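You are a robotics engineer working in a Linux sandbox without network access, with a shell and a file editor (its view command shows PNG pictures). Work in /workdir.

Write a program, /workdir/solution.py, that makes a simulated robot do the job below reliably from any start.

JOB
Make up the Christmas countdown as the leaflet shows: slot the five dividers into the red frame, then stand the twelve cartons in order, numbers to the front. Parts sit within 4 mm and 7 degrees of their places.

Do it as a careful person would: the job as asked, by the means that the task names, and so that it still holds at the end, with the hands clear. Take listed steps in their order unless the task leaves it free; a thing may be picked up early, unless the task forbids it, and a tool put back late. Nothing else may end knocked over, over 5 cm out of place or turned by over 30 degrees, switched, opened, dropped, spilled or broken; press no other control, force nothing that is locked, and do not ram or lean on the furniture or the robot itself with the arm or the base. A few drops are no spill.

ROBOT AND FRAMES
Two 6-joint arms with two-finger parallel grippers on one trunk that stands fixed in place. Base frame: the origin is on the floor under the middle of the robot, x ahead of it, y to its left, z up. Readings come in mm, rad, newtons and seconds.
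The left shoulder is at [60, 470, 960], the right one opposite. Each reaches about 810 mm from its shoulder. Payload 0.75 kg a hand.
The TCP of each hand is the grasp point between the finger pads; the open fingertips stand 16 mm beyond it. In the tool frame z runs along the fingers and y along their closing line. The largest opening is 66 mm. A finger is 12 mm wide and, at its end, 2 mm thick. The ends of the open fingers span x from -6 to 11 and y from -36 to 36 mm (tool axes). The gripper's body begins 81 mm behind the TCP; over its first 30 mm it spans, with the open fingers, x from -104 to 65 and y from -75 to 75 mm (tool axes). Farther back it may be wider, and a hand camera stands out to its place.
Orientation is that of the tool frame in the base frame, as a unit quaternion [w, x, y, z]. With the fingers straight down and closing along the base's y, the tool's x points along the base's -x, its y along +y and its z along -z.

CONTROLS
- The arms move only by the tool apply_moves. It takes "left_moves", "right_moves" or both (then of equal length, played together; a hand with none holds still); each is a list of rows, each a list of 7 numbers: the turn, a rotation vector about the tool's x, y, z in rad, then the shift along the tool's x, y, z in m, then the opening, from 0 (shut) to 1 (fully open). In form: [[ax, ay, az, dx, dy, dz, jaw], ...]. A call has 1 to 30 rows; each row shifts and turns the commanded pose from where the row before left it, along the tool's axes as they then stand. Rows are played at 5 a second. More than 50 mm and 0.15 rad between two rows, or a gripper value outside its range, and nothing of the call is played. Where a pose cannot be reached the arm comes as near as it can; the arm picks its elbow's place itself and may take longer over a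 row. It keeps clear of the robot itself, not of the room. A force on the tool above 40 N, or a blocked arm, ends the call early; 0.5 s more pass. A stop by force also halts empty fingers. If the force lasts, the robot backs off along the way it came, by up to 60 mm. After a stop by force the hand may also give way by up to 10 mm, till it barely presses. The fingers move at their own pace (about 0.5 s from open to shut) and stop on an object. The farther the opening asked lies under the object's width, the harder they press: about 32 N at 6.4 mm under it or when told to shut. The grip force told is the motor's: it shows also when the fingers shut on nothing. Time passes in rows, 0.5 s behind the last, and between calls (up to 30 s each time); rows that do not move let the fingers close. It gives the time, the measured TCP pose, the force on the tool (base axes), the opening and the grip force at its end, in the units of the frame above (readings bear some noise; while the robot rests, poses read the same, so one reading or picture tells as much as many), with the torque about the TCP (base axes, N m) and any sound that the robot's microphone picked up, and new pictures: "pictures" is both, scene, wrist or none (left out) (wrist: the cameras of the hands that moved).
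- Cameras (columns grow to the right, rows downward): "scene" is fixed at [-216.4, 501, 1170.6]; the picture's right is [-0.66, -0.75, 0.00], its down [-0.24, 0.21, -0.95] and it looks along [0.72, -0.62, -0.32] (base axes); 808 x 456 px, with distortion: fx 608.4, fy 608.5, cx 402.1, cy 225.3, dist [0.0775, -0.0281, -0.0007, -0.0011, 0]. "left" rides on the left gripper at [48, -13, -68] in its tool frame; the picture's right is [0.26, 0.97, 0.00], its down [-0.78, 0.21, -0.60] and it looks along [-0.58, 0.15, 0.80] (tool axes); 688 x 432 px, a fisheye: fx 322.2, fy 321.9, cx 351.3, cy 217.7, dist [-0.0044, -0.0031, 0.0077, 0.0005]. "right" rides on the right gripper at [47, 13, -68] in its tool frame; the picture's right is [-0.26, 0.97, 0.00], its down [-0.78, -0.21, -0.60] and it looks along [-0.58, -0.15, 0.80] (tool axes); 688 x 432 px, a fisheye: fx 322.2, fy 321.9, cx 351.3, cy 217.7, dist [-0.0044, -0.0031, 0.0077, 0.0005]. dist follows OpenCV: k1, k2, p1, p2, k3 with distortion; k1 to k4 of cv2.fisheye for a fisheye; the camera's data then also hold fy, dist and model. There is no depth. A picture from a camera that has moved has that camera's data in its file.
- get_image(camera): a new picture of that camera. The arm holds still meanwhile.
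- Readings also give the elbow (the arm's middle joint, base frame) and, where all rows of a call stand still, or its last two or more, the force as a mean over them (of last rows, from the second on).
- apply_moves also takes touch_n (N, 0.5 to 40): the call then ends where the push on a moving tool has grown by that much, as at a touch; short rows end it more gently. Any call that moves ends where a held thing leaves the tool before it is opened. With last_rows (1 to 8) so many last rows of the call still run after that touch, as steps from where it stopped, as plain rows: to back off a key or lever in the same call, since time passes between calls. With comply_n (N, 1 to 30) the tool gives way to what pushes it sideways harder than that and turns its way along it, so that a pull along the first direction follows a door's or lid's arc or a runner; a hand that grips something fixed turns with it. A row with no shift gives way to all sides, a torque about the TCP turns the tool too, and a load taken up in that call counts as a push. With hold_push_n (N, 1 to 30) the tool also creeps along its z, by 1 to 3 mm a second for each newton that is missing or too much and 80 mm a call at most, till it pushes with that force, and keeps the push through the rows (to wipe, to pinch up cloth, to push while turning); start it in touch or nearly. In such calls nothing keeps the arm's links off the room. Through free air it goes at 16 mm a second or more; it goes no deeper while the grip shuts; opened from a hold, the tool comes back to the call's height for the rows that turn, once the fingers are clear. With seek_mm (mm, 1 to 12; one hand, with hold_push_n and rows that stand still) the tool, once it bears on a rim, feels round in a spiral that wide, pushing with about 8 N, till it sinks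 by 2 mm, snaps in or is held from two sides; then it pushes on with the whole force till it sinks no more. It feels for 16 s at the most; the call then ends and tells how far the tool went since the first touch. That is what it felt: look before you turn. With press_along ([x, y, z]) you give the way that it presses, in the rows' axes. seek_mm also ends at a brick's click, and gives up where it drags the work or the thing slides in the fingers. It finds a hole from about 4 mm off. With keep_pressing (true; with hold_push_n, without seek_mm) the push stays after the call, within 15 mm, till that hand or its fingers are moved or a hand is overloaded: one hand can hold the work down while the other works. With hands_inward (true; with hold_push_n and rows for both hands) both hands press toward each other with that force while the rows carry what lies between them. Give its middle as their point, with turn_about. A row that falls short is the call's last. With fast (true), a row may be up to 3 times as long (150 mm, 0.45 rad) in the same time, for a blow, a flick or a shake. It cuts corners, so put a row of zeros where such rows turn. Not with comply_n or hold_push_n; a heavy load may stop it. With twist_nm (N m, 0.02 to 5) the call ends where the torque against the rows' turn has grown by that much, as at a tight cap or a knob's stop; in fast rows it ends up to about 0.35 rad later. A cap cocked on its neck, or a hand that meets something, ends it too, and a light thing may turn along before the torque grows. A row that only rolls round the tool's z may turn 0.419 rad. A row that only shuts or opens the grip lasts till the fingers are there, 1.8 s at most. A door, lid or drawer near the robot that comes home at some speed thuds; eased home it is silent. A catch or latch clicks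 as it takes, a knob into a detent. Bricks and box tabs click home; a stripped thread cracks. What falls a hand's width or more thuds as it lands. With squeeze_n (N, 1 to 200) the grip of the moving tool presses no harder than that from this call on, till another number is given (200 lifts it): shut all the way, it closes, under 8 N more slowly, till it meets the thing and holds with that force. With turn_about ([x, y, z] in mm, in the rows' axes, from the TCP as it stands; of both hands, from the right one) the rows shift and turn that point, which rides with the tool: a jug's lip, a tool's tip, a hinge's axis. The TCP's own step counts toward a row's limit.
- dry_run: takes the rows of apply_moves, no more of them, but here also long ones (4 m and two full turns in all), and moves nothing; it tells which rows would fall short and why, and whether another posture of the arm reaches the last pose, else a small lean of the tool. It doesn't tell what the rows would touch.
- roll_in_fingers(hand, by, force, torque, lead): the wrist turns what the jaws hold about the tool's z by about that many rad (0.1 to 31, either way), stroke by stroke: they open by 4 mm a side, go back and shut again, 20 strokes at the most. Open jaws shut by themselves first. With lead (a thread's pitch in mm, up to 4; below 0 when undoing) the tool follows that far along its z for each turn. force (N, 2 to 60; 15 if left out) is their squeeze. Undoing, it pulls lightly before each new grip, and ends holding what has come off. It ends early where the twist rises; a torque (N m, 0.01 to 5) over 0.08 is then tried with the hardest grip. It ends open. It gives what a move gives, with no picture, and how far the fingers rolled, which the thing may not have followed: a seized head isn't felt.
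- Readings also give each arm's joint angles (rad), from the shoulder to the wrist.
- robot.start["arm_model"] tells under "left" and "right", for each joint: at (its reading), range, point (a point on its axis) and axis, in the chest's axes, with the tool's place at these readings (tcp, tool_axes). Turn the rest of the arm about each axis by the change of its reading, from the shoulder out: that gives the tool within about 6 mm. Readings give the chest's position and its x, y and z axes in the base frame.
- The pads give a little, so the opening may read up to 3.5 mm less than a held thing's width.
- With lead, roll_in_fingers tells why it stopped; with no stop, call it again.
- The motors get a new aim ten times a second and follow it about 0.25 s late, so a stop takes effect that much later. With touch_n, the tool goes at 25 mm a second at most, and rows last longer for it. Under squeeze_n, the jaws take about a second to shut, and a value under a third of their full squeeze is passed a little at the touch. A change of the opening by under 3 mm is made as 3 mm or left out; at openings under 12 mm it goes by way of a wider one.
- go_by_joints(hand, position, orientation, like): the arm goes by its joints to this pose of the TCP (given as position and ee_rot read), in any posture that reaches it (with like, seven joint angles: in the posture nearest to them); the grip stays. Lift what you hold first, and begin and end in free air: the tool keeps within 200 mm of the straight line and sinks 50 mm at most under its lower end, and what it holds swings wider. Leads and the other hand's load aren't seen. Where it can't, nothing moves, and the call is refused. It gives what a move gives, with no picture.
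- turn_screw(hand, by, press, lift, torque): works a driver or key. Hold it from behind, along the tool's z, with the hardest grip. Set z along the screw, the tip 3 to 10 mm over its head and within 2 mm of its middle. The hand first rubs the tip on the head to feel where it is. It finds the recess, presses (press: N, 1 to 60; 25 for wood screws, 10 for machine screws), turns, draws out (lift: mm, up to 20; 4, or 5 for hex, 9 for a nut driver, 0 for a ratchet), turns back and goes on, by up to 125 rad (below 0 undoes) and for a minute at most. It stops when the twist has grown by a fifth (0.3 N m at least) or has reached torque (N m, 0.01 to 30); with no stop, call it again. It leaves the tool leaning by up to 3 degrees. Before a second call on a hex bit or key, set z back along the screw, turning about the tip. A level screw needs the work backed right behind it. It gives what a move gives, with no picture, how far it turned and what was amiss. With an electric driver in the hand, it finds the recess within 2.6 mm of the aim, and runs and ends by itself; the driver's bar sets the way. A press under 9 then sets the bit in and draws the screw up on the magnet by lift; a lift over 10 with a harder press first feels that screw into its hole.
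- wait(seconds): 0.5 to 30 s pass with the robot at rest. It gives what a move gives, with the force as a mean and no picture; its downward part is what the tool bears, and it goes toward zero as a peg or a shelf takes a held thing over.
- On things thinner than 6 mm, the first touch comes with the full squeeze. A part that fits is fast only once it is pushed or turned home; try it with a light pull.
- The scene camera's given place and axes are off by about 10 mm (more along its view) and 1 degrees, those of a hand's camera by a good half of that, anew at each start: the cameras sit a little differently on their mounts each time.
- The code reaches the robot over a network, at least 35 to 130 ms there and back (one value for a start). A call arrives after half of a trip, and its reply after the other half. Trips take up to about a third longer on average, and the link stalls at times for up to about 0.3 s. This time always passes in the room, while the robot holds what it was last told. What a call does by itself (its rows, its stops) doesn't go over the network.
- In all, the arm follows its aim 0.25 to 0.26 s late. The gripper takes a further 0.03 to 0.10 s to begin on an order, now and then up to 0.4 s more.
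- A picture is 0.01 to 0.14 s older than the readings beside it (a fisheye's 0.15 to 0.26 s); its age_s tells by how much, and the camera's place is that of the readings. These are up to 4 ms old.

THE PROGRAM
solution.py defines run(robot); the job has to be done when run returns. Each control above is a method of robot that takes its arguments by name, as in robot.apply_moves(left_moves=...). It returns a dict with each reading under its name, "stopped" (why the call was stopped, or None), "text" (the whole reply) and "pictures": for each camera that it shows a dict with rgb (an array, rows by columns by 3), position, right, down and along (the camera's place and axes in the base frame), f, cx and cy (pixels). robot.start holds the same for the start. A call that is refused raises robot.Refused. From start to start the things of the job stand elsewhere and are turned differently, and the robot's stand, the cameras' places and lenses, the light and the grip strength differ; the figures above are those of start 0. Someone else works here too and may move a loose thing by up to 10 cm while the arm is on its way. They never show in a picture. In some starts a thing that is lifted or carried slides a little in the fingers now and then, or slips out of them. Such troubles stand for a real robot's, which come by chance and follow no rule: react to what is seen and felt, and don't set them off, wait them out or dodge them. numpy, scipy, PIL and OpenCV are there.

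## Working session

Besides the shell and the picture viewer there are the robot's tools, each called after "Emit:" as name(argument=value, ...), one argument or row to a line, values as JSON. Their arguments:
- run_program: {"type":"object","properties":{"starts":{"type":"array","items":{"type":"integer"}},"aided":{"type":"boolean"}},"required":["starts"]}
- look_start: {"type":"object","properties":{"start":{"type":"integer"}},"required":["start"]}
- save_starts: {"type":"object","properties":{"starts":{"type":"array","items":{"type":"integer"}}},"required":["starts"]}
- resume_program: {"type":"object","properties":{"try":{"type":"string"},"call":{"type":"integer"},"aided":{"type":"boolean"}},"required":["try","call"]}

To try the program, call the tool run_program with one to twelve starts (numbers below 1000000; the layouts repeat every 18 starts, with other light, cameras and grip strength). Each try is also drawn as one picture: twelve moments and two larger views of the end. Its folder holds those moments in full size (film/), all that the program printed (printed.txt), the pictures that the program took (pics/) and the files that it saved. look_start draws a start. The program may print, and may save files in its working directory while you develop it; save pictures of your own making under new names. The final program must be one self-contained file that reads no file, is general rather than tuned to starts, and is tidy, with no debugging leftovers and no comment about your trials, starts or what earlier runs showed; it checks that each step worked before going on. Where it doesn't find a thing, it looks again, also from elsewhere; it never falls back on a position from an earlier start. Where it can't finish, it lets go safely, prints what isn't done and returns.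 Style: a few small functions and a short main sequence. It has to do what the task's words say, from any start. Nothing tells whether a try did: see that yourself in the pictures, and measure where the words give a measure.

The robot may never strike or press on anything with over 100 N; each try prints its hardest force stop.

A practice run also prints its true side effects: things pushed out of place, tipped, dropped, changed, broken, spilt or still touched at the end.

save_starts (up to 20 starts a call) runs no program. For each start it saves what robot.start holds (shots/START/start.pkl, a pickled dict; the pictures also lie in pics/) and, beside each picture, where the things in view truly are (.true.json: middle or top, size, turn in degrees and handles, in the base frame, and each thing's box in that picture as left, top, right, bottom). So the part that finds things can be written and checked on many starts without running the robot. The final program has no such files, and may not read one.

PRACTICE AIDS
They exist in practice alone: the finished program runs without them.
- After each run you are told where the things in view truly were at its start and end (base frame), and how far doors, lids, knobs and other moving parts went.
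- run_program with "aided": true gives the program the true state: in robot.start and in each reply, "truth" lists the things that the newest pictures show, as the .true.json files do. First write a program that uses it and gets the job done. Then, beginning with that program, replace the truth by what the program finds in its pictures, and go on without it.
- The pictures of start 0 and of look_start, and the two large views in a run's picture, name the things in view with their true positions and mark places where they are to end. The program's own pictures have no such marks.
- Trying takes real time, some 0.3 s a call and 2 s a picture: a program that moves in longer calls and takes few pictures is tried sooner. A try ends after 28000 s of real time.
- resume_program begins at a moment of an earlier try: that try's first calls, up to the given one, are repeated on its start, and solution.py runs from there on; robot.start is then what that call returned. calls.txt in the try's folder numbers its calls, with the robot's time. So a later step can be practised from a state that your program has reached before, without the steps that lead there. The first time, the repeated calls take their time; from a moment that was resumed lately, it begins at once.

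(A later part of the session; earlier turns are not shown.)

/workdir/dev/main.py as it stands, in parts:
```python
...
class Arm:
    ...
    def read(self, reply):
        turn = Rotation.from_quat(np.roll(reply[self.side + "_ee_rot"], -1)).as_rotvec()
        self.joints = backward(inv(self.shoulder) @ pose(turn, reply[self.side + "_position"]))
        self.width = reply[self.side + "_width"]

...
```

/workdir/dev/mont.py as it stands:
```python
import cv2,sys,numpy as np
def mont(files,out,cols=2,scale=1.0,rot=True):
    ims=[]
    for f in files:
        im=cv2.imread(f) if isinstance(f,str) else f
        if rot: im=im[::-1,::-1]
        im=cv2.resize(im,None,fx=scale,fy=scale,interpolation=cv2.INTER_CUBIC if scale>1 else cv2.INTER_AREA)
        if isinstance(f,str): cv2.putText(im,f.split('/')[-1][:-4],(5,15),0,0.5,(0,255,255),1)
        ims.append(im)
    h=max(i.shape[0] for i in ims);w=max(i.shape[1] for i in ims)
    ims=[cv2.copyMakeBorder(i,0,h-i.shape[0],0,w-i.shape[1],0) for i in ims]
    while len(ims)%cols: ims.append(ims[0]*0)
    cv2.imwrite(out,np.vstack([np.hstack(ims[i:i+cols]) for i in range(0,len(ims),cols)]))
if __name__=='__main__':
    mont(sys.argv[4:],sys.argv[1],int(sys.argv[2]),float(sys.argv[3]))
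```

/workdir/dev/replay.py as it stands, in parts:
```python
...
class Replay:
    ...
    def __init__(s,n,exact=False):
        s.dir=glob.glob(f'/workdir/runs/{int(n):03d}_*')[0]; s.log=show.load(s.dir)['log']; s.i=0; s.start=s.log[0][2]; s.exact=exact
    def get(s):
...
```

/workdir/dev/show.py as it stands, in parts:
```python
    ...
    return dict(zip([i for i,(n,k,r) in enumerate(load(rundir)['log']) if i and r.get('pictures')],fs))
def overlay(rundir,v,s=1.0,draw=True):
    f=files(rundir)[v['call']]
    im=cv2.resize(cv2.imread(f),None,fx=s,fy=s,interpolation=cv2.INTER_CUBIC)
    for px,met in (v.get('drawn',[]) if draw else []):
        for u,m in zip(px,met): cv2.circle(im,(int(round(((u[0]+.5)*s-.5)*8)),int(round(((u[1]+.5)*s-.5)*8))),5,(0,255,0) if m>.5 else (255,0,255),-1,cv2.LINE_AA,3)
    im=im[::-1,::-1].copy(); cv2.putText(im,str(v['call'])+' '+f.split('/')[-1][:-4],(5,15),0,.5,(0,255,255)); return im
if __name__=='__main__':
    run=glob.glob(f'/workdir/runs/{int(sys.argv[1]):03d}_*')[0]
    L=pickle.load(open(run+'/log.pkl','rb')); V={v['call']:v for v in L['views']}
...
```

Emit:
run_program(
  starts=[3,6,13,2],
)

```text
start 3: the program ran to its end; ended at 112 s after 35 calls; force stops 0; side effects: none; picture: runs/008_start3/film.png
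truly, at the start (base frame, mm): long divider middle [333.0, 80.0, 759.0], turned -90.0 degrees; long divider middle [278.0, 80.0, 759.0], turned -90.0 degrees; short divider middle [343.0, 305.0, 759.0], turned -90.0 degrees; short divider middle [283.0, 305.0, 759.0], turned -90.0 degrees; short divider middle [323.0, -145.0, 759.0], turned -90.0 degrees; red favor carton middle [530.0, -211.0, 775.0], turned -134.0 degrees; cream favor carton middle [438.0, 230.0, 775.0], turned -98.0 degrees; green favor carton middle [428.0, -143.0, 775.0], turned 122.0 degrees; pink favor carton middle [523.0, 305.0, 775.0], turned -94.0 degrees; teal favor carton middle [523.0, -70.0, 775.0], turned -81.0 degrees; gold favor carton middle [438.0, 380.0, 775.0], turned -104.0 degrees; white favor carton middle [523.0, 230.0, 775.0], turned -85.0 degrees; blue favor carton middle [438.0, -220.0, 775.0], turned -98.0 degrees; orange favor carton middle [439.0, 291.0, 775.0], turned -131.0 degrees; purple favor carton middle [438.0, -70.0, 775.0], turned -94.0 degrees; brown favor carton middle [523.0, 380.0, 775.0], turned -81.0 degrees
truly, at the end (base frame, mm): long divider middle [333.0, 80.0, 759.0], turned -90.0 degrees; long divider middle [278.0, 80.0, 759.0], turned -90.0 degrees; short divider middle [343.0, 305.0, 759.0], turned -90.0 degrees; short divider middle [283.0, 305.0, 759.0], turned -90.0 degrees; short divider middle [323.0, -145.0, 759.0], turned -90.0 degrees; red favor carton middle [530.0, -211.0, 775.0], turned -134.0 degrees; cream favor carton middle [438.0, 230.0, 775.0], turned -98.0 degrees; green favor carton middle [428.0, -143.0, 775.0], turned 122.0 degrees; pink favor carton middle [523.0, 305.0, 775.0], turned -94.0 degrees; teal favor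 carton middle [523.0, -70.0, 775.0], turned -81.0 degrees; gold favor carton middle [438.0, 380.0, 775.0], turned -104.0 degrees; white favor carton middle [523.0, 230.0, 775.0], turned -85.0 degrees; blue favor carton middle [438.0, -220.0, 775.0], turned -98.0 degrees; orange favor carton middle [439.0, 291.0, 775.0], turned -131.0 degrees; purple favor carton middle [438.0, -70.0, 775.0], turned -94.0 degrees; brown favor carton middle [523.0, 380.0, 775.0], turned -81.0 degrees
real 93 cpu 11 calls 35 sim 112.4

start 6: the program ran to its end; ended at 113 s after 35 calls; force stops 0; side effects: none; picture: runs/008_start6/film.png
truly, at the start (base frame, mm): long divider middle [433.0, 80.0, 759.0], turned -90.0 degrees; long divider middle [378.0, 80.0, 759.0], turned -90.0 degrees; short divider middle [443.0, 305.0, 759.0], turned -90.0 degrees; short divider middle [383.0, 305.0, 759.0], turned -90.0 degrees; short divider middle [423.0, -145.0, 759.0], turned -90.0 degrees; red favor carton middle [610.0, -204.0, 775.0], turned -13.0 degrees; cream favor carton middle [538.0, 230.0, 775.0], turned -98.0 degrees; green favor carton middle [557.0, -141.0, 775.0], turned 49.0 degrees; pink favor carton middle [623.0, 305.0, 775.0], turned -94.0 degrees; teal favor carton middle [623.0, -70.0, 775.0], turned -81.0 degrees; gold favor carton middle [548.0, 375.0, 775.0], turned 127.0 degrees; white favor carton middle [623.0, 230.0, 775.0], turned -85.0 degrees; blue favor carton middle [538.0, -220.0, 775.0], turned -98.0 degrees; orange favor carton middle [538.0, 305.0, 775.0], turned -78.0 degrees; purple favor carton middle [539.0, -51.0, 775.0], turned -80.0 degrees; brown favor carton middle [623.0, 380.0, 775.0], turned -81.0 degrees
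truly, at the end (base frame, mm): long divider middle [433.0, 80.0, 759.0], turned -90.0 degrees; long divider middle [378.0, 80.0, 759.0], turned -90.0 degrees; short divider middle [443.0, 305.0, 759.0], turned -90.0 degrees; short divider middle [383.0, 305.0, 759.0], turned -90.0 degrees; short divider middle [423.0, -145.0, 759.0], turned -90.0 degrees; red favor carton middle [610.0, -204.0, 775.0], turned -13.0 degrees; cream favor carton middle [538.0, 230.0, 775.0], turned -98.0 degrees; green favor carton middle [557.0, -141.0, 775.0], turned 49.0 degrees; pink favor carton middle [623.0, 305.0, 775.0], turned -94.0 degrees; teal favor carton middle [623.0, -70.0, 775.0], turned -81.0 degrees; gold favor carton middle [548.0, 375.0, 775.0], turned 127.0 degrees; white favor carton middle [623.0, 230.0, 775.0], turned -85.0 degrees; blue favor carton middle [538.0, -220.0, 775.0], turned -98.0 degrees; orange favor carton middle [538.0, 305.0, 775.0], turned -78.0 degrees; purple favor carton middle [539.0, -51.0, 775.0], turned -80.0 degrees; brown favor carton middle [623.0, 380.0, 775.0], turned -81.0 degrees
real 93 cpu 12 calls 35 sim 112.5

start 13: the program ran to its end; ended at 116 s after 35 calls; force stops 0; side effects: none; picture: runs/008_start13/film.png
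truly, at the start (base frame, mm): long divider middle [333.0, -70.0, 759.0], turned -90.0 degrees; long divider middle [278.0, -70.0, 759.0], turned -90.0 degrees; short divider middle [343.0, 155.0, 759.0], turned -90.0 degrees; short divider middle [283.0, 155.0, 759.0], turned -90.0 degrees; short divider middle [323.0, -295.0, 759.0], turned -90.0 degrees; red favor carton middle [523.0, -370.0, 775.0], turned -85.0 degrees; cream favor carton middle [438.0, 80.0, 775.0], turned -98.0 degrees; green favor carton middle [438.0, -295.0, 775.0], turned -78.0 degrees; pink favor carton middle [523.0, 155.0, 775.0], turned -94.0 degrees; teal favor carton middle [523.0, -220.0, 775.0], turned -81.0 degrees; gold favor carton middle [422.0, 230.0, 775.0], turned -162.0 degrees; white favor carton middle [523.0, 80.0, 775.0], turned -85.0 degrees; blue favor carton middle [438.0, -370.0, 775.0], turned -98.0 degrees; orange favor carton middle [438.0, 155.0, 775.0], turned -78.0 degrees; purple favor carton middle [418.0, -205.0, 775.0], turned 50.0 degrees; brown favor carton middle [523.0, 230.0, 775.0], turned -81.0 degrees
truly, at the end (base frame, mm): long divider middle [333.0, -70.0, 759.0], turned -90.0 degrees; long divider middle [278.0, -70.0, 759.0], turned -90.0 degrees; short divider middle [343.0, 155.0, 759.0], turned -90.0 degrees; short divider middle [283.0, 155.0, 759.0], turned -90.0 degrees; short divider middle [323.0, -295.0, 759.0], turned -90.0 degrees; red favor carton middle [523.0, -370.0, 775.0], turned -85.0 degrees; cream favor carton middle [438.0, 80.0, 775.0], turned -98.0 degrees; green favor carton middle [438.0, -295.0, 775.0], turned -78.0 degrees; pink favor carton middle [523.0, 155.0, 775.0], turned -94.0 degrees; teal favor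 carton middle [523.0, -220.0, 775.0], turned -81.0 degrees; gold favor carton middle [422.0, 230.0, 775.0], turned -162.0 degrees; white favor carton middle [523.0, 80.0, 775.0], turned -85.0 degrees; blue favor carton middle [438.0, -370.0, 775.0], turned -98.0 degrees; orange favor carton middle [438.0, 155.0, 775.0], turned -78.0 degrees; purple favor carton middle [418.0, -205.0, 775.0], turned 50.0 degrees; brown favor carton middle [523.0, 230.0, 775.0], turned -81.0 degrees
real 91 cpu 12 calls 35 sim 115.9

start 2: the program ran to its end; ended at 114 s after 35 calls; force stops 0; side effects: none; picture: runs/008_start2/film.png
truly, at the start (base frame, mm): long divider middle [333.0, -70.0, 759.0], turned -90.0 degrees; long divider middle [278.0, -70.0, 759.0], turned -90.0 degrees; short divider middle [343.0, 155.0, 759.0], turned -90.0 degrees; short divider middle [283.0, 155.0, 759.0], turned -90.0 degrees; short divider middle [323.0, -295.0, 759.0], turned -90.0 degrees; red favor carton middle [523.0, -370.0, 775.0], turned -85.0 degrees; cream favor carton middle [438.0, 80.0, 775.0], turned -98.0 degrees; green favor carton middle [419.0, -310.0, 775.0], turned -34.0 degrees; pink favor carton middle [523.0, 155.0, 775.0], turned -94.0 degrees; teal favor carton middle [523.0, -220.0, 775.0], turned -81.0 degrees; gold favor carton middle [438.0, 230.0, 775.0], turned -104.0 degrees; white favor carton middle [523.0, 80.0, 775.0], turned -85.0 degrees; blue favor carton middle [438.0, -370.0, 775.0], turned -98.0 degrees; orange favor carton middle [438.0, 155.0, 775.0], turned -78.0 degrees; purple favor carton middle [438.0, -220.0, 775.0], turned -94.0 degrees; brown favor carton middle [523.0, 230.0, 775.0], turned -81.0 degrees
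truly, at the end (base frame, mm): long divider middle [333.0, -70.0, 759.0], turned -90.0 degrees; long divider middle [278.0, -70.0, 759.0], turned -90.0 degrees; short divider middle [343.0, 155.0, 759.0], turned -90.0 degrees; short divider middle [283.0, 155.0, 759.0], turned -90.0 degrees; short divider middle [323.0, -295.0, 759.0], turned -90.0 degrees; red favor carton middle [523.0, -370.0, 775.0], turned -85.0 degrees; cream favor carton middle [438.0, 80.0, 775.0], turned -98.0 degrees; green favor carton middle [419.0, -310.0, 775.0], turned -34.0 degrees; pink favor carton middle [523.0, 155.0, 775.0], turned -94.0 degrees; teal favor carton middle [523.0, -220.0, 775.0], turned -81.0 degrees; gold favor carton middle [438.0, 230.0, 775.0], turned -104.0 degrees; white favor carton middle [523.0, 80.0, 775.0], turned -85.0 degrees; blue favor carton middle [438.0, -370.0, 775.0], turned -98.0 degrees; orange favor carton middle [438.0, 155.0, 775.0], turned -78.0 degrees; purple favor carton middle [438.0, -220.0, 775.0], turned -94.0 degrees; brown favor carton middle [523.0, 230.0, 775.0], turned -81.0 degrees
real 90 cpu 11 calls 35 sim 113.9
```

```bash
cd /workdir; ls runs; for r in runs/008* runs/009* runs/010* runs/011*; do echo $r; grep "frame \|skip" $r/notes.txt | cut -c1-110 | awk '{printf "%s|", $0} NR%2==0{print ""}' | sed 's/frame //g; s/  */ /g; s/sd \[[^|]*//g'; done
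```

```text
002_start2
003_start9
004_start9
005_start9
006_start9
007_start0
008_start13
008_start2
008_start3
008_start6
runs/008_start13
[3 8] by colour [483.22 -85.31 713.13]|[3 8] left 0.57 [-1.54 -0.2 2.75] [ -9.81 -11.34 35.22] |
[4 10] left 0.66 [-0.03 -0.37 -0.43] [ 1.3 -1.42 4.3 ] |[5 13] left 0.66 [0.38 0.04 0.07] [-0.16 0.7 -1.46] |
[6 18] left 0.63 [-0.19 -0.68 -0.24] [2.6 2.05 2.01] |[7 20] left 0.68 [0.07 0.22 0.09] [ 0.79 -0.43 0.66] |
[8 24] left 0.66 [ 0.02 -0.04 -0. ] [-0.17 -0.28 -0.18] |[10 32] left 0.64 [ 0.24 -0.16 -0.23] [ 0.86 -0.16 -0.27] |
[11 35] left 0.52 [ 0.03 -0.01 -0.04] [-0.27 0.1 0.24] |[13 45] right 0.46 [-2.92 1.58 -4.16] [ 5.21 -4.53 20.28] |
[14 48] right 0.7 [-0.35 0.26 -0.73] [ 8.71 5.38 -9.49] |[15 54] right 0.64 [0.95 1.82 0.88] [-3.23 3.34 8.18] |
[16 56] right 0.6 [-0.11 -0.26 -0.27] [-1.37 -2.46 -4.75] |[17 59] right 0.7 [ 0.64 -0.11 -0.09] [-0.02 -2.6 -0.05] |
[19 67] right 0.52 [0.08 0.27 0.82] [-1.06 -2.53 -2.57] |[20 70] right 0.31 [ 0.06 -0.08 -0.02] [-0.53 -0.28 -0.26] |
[21 74] right 0.23 [-0.08 0.03 0.03] [0.5 0.33 0.23] |[22 76] right 0.23 [ 0.25 -0.36 -0.32] [-3.79 -2.2 -1.22] |
[23 79] right 0.46 [0.39 0.09 0.06] [ 0.16 -3.55 -1.94] |[24 81] right 0.44 [-0.04 -0.02 0.04] [-1.21 0.95 -0.87] |
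[25 86] right 0.36 [0.01 0.06 0.1 ] [-0.64 -0.77 -0.63] |[26 87] right 0.42 [0. 0.09 0.1 ] [-0.52 -1.37 -1.21] |
[27 90] right 0.11 [0.04 0.04 0.02] [ 0.5 -0.11 -0.26] |[29 100] left 0.61 [-0.05 -0.05 0.01] [ 0.1 -0.57 -0.6 ] |
[30 102] left 0.76 [-0. -0.12 -0.11] [ 0.38 0.18 -0.76] |[31 105] left 0.63 [-0.09 -0.01 -0. ] [-0.44 0.84 -0.02] |
[32 107] left 0.66 [0.03 0.04 0.06] [-0.17 -0.27 0.14] |[33 112] left 0.61 [ 0.09 -0.05 0.02] [-0.37 -0.04 0.06] |
[34 113] left 0.59 [-0.04 0.08 -0.01] [0.12 0.49 0.09] |[35 116] left 0.67 [ 0.08 0. -0.01] [ 0.06 -0.07 0.36] |
runs/008_start2
[3 8] by colour [481.25 -77.1 710.81]|[3 8] left 0.64 [-1.67 -1.03 3.11] [ -7.18 -12. 37.74] |
[4 10] left 0.66 [-0.59 -0.22 -0.08] [-0.94 -2.26 -0.13] |[5 12] left 0.73 [ 0.11 -0.17 -0.2 ] [ 0.1 -0.75 -1.7 ] |
[6 17] left 0.73 [ 0.63 -0.16 0.25] [ 0.88 -2.6 -2.12] |[7 20] left 0.77 [0.06 0.08 0.13] [ 0.53 -0.66 1.17] |
[8 23] left 0.7 [-0.04 -0.04 0.05] [ 0.13 -0.1 -0.53] |[10 31] left 0.79 [-0.12 -0.33 0. ] [ 0.88 -0.82 -0.2 ] |
[11 34] left 0.57 [-0.01 0.04 -0.01] [0.12 0.09 0.28] |[13 44] right 0.58 [-0.16 0.72 0.07] [11.79 15.75 7.1 ] |
[14 46] right 0.64 [-0.09 0.31 0.22] [-2.78 -0.47 -3.84] |[15 52] right 0.6 [0.05 0.23 0.54] [-1.32 1.62 4.74] |
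[16 54] right 0.62 [-0.13 0.28 0.12] [0.5 0.11 0.48] |[17 58] right 0.69 [ 0.17 -0.01 -0.03] [-0.32 -0.53 -0.52] |
[19 65] right 0.62 [ 0.19 -0.27 -0.41] [ 2.28 0.11 -0.13] |[20 69] right 0.61 [-0.08 -0.08 0.05] [ 0.54 0.38 -0.12] |
[21 72] right 0.71 [ 0.06 -0. 0.02] [0.09 0.43 0.59] |[22 75] right 0.75 [ 0.1 -0. -0.03] [-0.45 -1.23 -0.95] |
[23 77] right 0.78 [-0.04 0. 0.01] [ 0.11 0.9 -0.18] |[24 80] right 0.71 [ 0.04 -0.01 0.02] [-0.01 -0.05 -0.25] |
[25 84] right 0.56 [-0.01 -0.03 0.02] [-0.4 -0.25 -0.21] |[26 86] right 0.6 [-0. -0.04 0.01] [-0.24 -0.15 0.18] |
[27 88] right 0.66 [0.02 0. 0.01] [ 0.2 -0.18 -0.12] |[29 98] left 0.72 [0.07 0. 0.01] [ 0.31 0.01 -0.09] |
[30 100] left 0.7 [ 0.02 -0.03 -0.03] [ 0.16 -0.33 -0.04] |[31 103] left 0.71 [-0.16 0.05 -0.03] [-0.03 1.3 0.54] |
[32 105] left 0.74 [ 0. -0. 0.01] [0.07 0.12 0.03] |[33 110] left 0.68 [-0.01 0.02 0.01] [-0.01 0.14 -0.06] |
[34 111] left 0.61 [-0.01 0.06 -0.01] [0.14 0.26 0.1 ] |[35 114] left 0.71 [0.04 0.07 0.03] [ 0.08 -0.12 0.02] |
runs/008_start3
[3 8] by colour [475.05 67.01 741.73]|[3 8] left 0.53 [ 1.57 2.16 -0.73] [-11.28 7.88 3.4 ] |
[4 10] left 0.62 [ 0.02 -0.03 -0.06] [-1.07 2.08 0.27] |[5 12] left 0.68 [-0.12 0.89 -0.4 ] [-4.35 -2.32 2.44] |
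[6 18] left 0.78 [ 0.08 -1.22 -1.23] [ 1.08 -3.35 -3.09] |[7 20] left 0.79 [ 0.08 -0.01 0.04] [0.14 0.01 0.18] |
[8 23] left 0.74 [0.2 0.04 0.05] [ 0.19 -0.61 -0.67] |[10 31] left 0.67 [ 0.09 -0.17 -0.23] [ 1.47 -0.62 -0.32] |
[11 34] left 0.61 [-0.03 0.03 0.02] [-0.12 0.06 -0.24] |[13 44] right 0.71 [-1.34 0.91 1.5 ] [-1.55 -7.78 -1.2 ] |
[14 47] right 0.76 [-0.26 0.6 0.13] [-1.5 1.31 -1.37] |[15 52] right 0.71 [ 0.34 -0.18 -0.81] [2.48 2.72 3.1 ] |
[16 55] right 0.75 [ 0.02 0.1 -0.01] [ 0.39 -0.85 -0.45] |[17 58] right 0.76 [0.02 0.03 0.06] [-0.35 0.12 -0.26] |
[19 65] right 0.77 [-0.07 0.14 -0.19] [-0.68 1. 1.22] |[20 69] right 0.65 [-0.02 -0.03 -0.01] [0.01 0.01 0.33] |
[21 72] right 0.78 [ 0.05 -0.04 -0.01] [0.07 0.34 0.34] |[22 74] right 0.7 [0.02 0. 0.07] [-0.46 -0.34 0.16] |
[23 77] right 0.73 [-0.08 -0.07 0.03] [-0.36 0.44 0.09] |[24 79] right 0.74 [-0.03 -0.08 -0.05] [ 0.34 -0.09 0.11] |
[25 84] right 0.6 [-0.03 -0.01 0.03] [-0.14 0.15 0.06] |[26 85] right 0.64 [-0.03 0.01 0.01] [0.01 0.05 0.13] |
[27 88] right 0.77 [-0.04 0.01 -0.03] [ 0.19 0.07 -0.33] |[29 96] left 0.64 [-0.02 0.02 -0.01] [ 0.19 -0.14 -0.53] |
[30 99] left 0.7 [ 0.03 -0.04 -0.03] [ 0.11 -0.11 -0.27] |[31 101] left 0.7 [-0.03 -0.08 0.05] [-0.23 0.68 -0.05] |
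[32 104] left 0.71 [ 0.06 -0.1 -0.03] [-0.3 -0.04 -0.32] |[33 108] left 0.69 [0.09 0.02 0.01] [-0.42 0.11 0.04] |
[34 110] left 0.66 [0.06 0.12 0.03] [0.12 0.34 0.11] |[35 112] left 0.74 [0.05 0.02 0.01] [ 0.03 -0.12 0.09] |
runs/008_start6
[3 8] by colour [554.06 63.58 737.75]|[3 8] left 0.6 [0.37 0.51 2.52] [-6.73 -6.01 10.55] |
[4 10] left 0.6 [-0.25 0.4 0.04] [-1.47 -3.21 -0.17] |[5 12] left 0.72 [-0.16 0.61 0.02] [-1.88 1.74 2.37] |
[6 18] left 0.72 [ 0.27 -1.01 -0.15] [-7.15 3.39 8.27] |[7 20] left 0.72 [-0.03 0.04 -0.08] [-0.09 0.33 0.16] |
[8 23] left 0.67 [-0. -0.02 -0.06] [ 0.03 0.1 -0.34] |[10 31] left 0.74 [-0.15 -0.02 -0.01] [-0.52 0.54 0.55] |
[11 34] left 0.6 [-0.05 0.05 -0.04] [0.09 0.29 0.5 ] |[13 45] right 0.63 [ 1.07 -0.2 3.84] [ -3.98 -6.1 -21.31] |
[14 47] right 0.52 [ 0.05 0.48 -0.26] [-6.72 -5.73 0.33] |[15 52] right 0.63 [-0.82 -1.18 -1.05] [-7.63 3.63 0.38] |
[16 54] right 0.63 [0.07 0.19 0.23] [0.98 0.94 0.4 ] |[17 58] right 0.7 [0.03 0.03 0.06] [-0.61 0.18 -0.32] |
[19 65] right 0.66 [ 0.34 -0.73 -0.27] [ 4.99 -0.66 -0.98] |[20 68] right 0.59 [-0.02 0.08 0.02] [0.18 0.05 0.05] |
[21 72] right 0.61 [ 0.28 -0.23 -0.28] [-1.55 -1.42 -1.04] |[22 74] right 0.7 [-0.05 0.22 0.1 ] [ 0.41 0.64 -1.44] |
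[23 77] right 0.59 [ 0.01 -0.05 -0.02] [-0.59 -0.33 0.13] |[24 79] right 0.6 [0.04 0.03 0.04] [ 0.23 -0.15 0.01] |
[25 84] right 0.48 [-0.03 -0.03 -0.04] [-0.23 -0.25 0.09] |[26 85] right 0.45 [-0.01 -0.08 0.01] [-0.17 0.11 0.18] |
[27 88] right 0.63 [-0.11 0.05 -0.06] [-0.02 0.47 -0.04] |[29 96] left 0.62 [-0.05 -0.03 -0.01] [ 0.12 -0.38 -0.32] |
[30 99] left 0.72 [-0.02 0.03 -0.01] [ 0.42 0.49 -0.19] |[31 101] left 0.67 [ 0.01 -0.06 0.04] [-0.3 0.17 -0.17] |
[32 104] left 0.67 [-0. 0.04 0.01] [-0.41 0.05 0.02] |[33 108] left 0.65 [0.09 0.06 0.04] [-0.19 0.15 0.03] |
[34 110] left 0.63 [0.06 0.06 0.04] [-0.08 0.23 -0.01] |[35 112] left 0.71 [ 0.06 -0.02 0.05] [-0.02 -0.06 0.29] |
runs/009*
runs/010*
runs/011*grep: runs/009*/notes.txt: No such file or directory
grep: runs/010*/notes.txt: No such file or directory
grep: runs/011*/notes.txt: No such file or directory
```

```bash
cd /workdir/dev && python - <<'E'
s=open('show.py').read()
s=s.replace("run=glob.glob(f'/workdir/runs/{int(sys.argv[1]):03d}_*')[0]","run=folder(sys.argv[1])").replace("def overlay","def folder(n):\n    a=str(n).split('_'); return glob.glob(f'/workdir/runs/{int(a[0]):03d}_*'+('start'+a[1] if len(a)>1 else ''))[0]\ndef overlay")
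open('show.py','w').write(s)
s=open('replay.py').read()
s=s.replace("glob.glob(f'/workdir/runs/{int(n):03d}_*')[0]","show.folder(n)")
open('replay.py','w').write(s)
E
python show.py 8_13 2 1.1 13 14 15 20
```

```text
(no output)
```

View /workdir/dev/a.png

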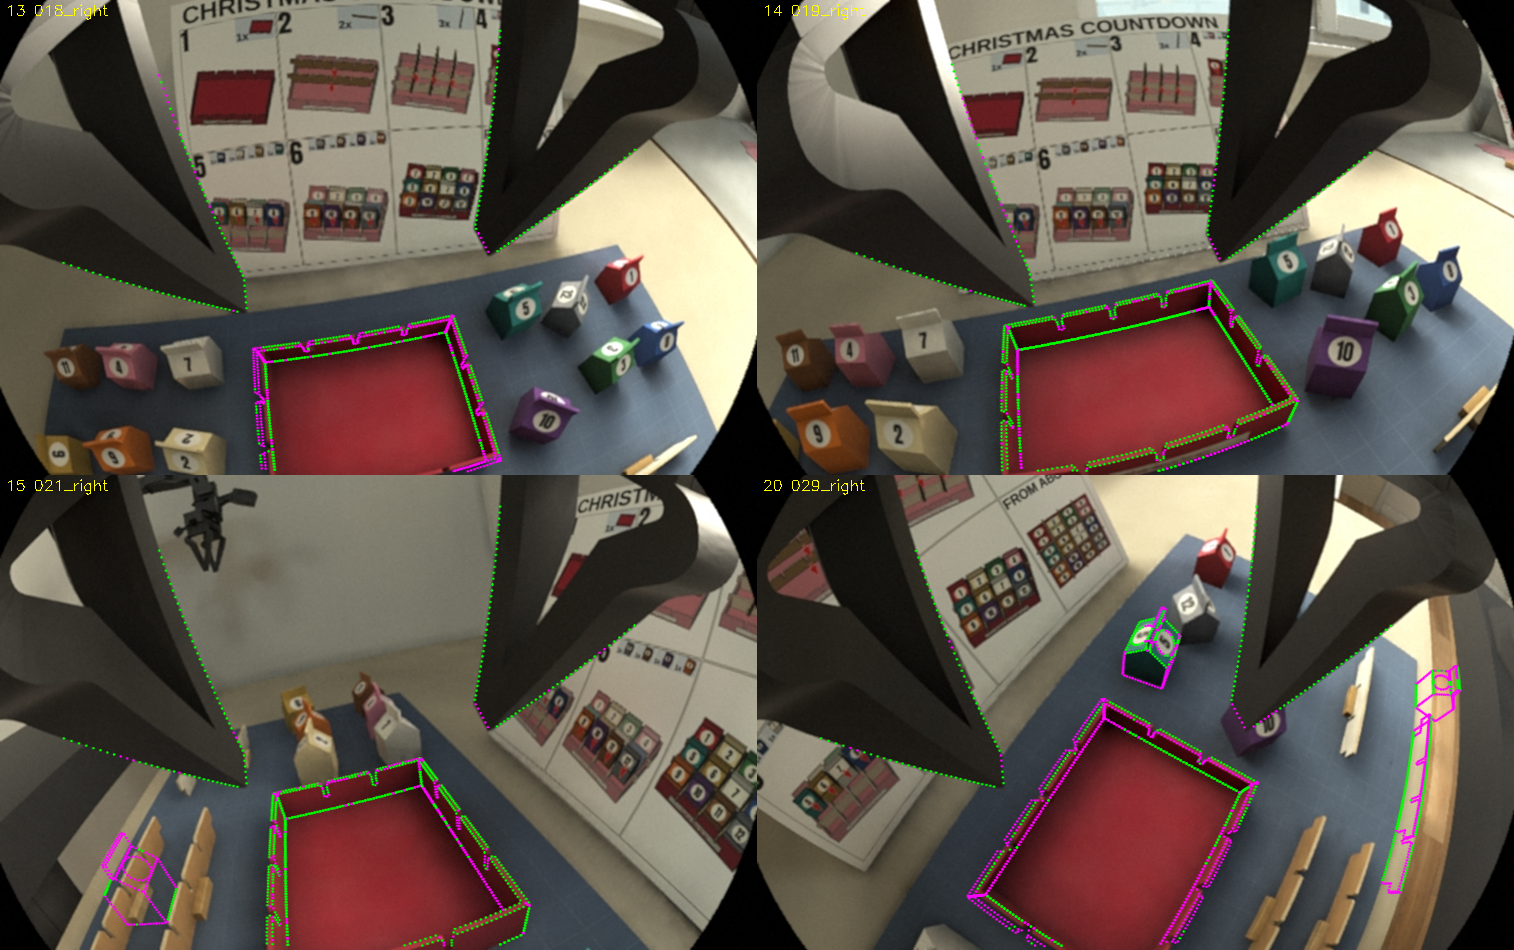

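```bash
cd /workdir && ls dev runs && wc -l dev/main.py
```

```text
dev:
a.png
b.png
ba.py
ba2.py
ba3.py
ba_T.pkl
bafit.py
build.py
cam.py
crop.py
err9.pkl
fing.pkl
fing.py
left.png
m0.png
m1.png
m2.png
main.py
mont.py
replay.py
right.png
shape.pkl
shim.py
show.py
t1.py
t10.py
t11.py
t12.py
t13.py
t2.py
t3.py
t4.py
t5.py
t6.py
t7.py
t8.py
t9.py
xlib.py

runs:
002_start2
003_start9
004_start9
005_start9
006_start9
007_start0
008_start13
008_start2
008_start3
008_start6
813 dev/main.py
```

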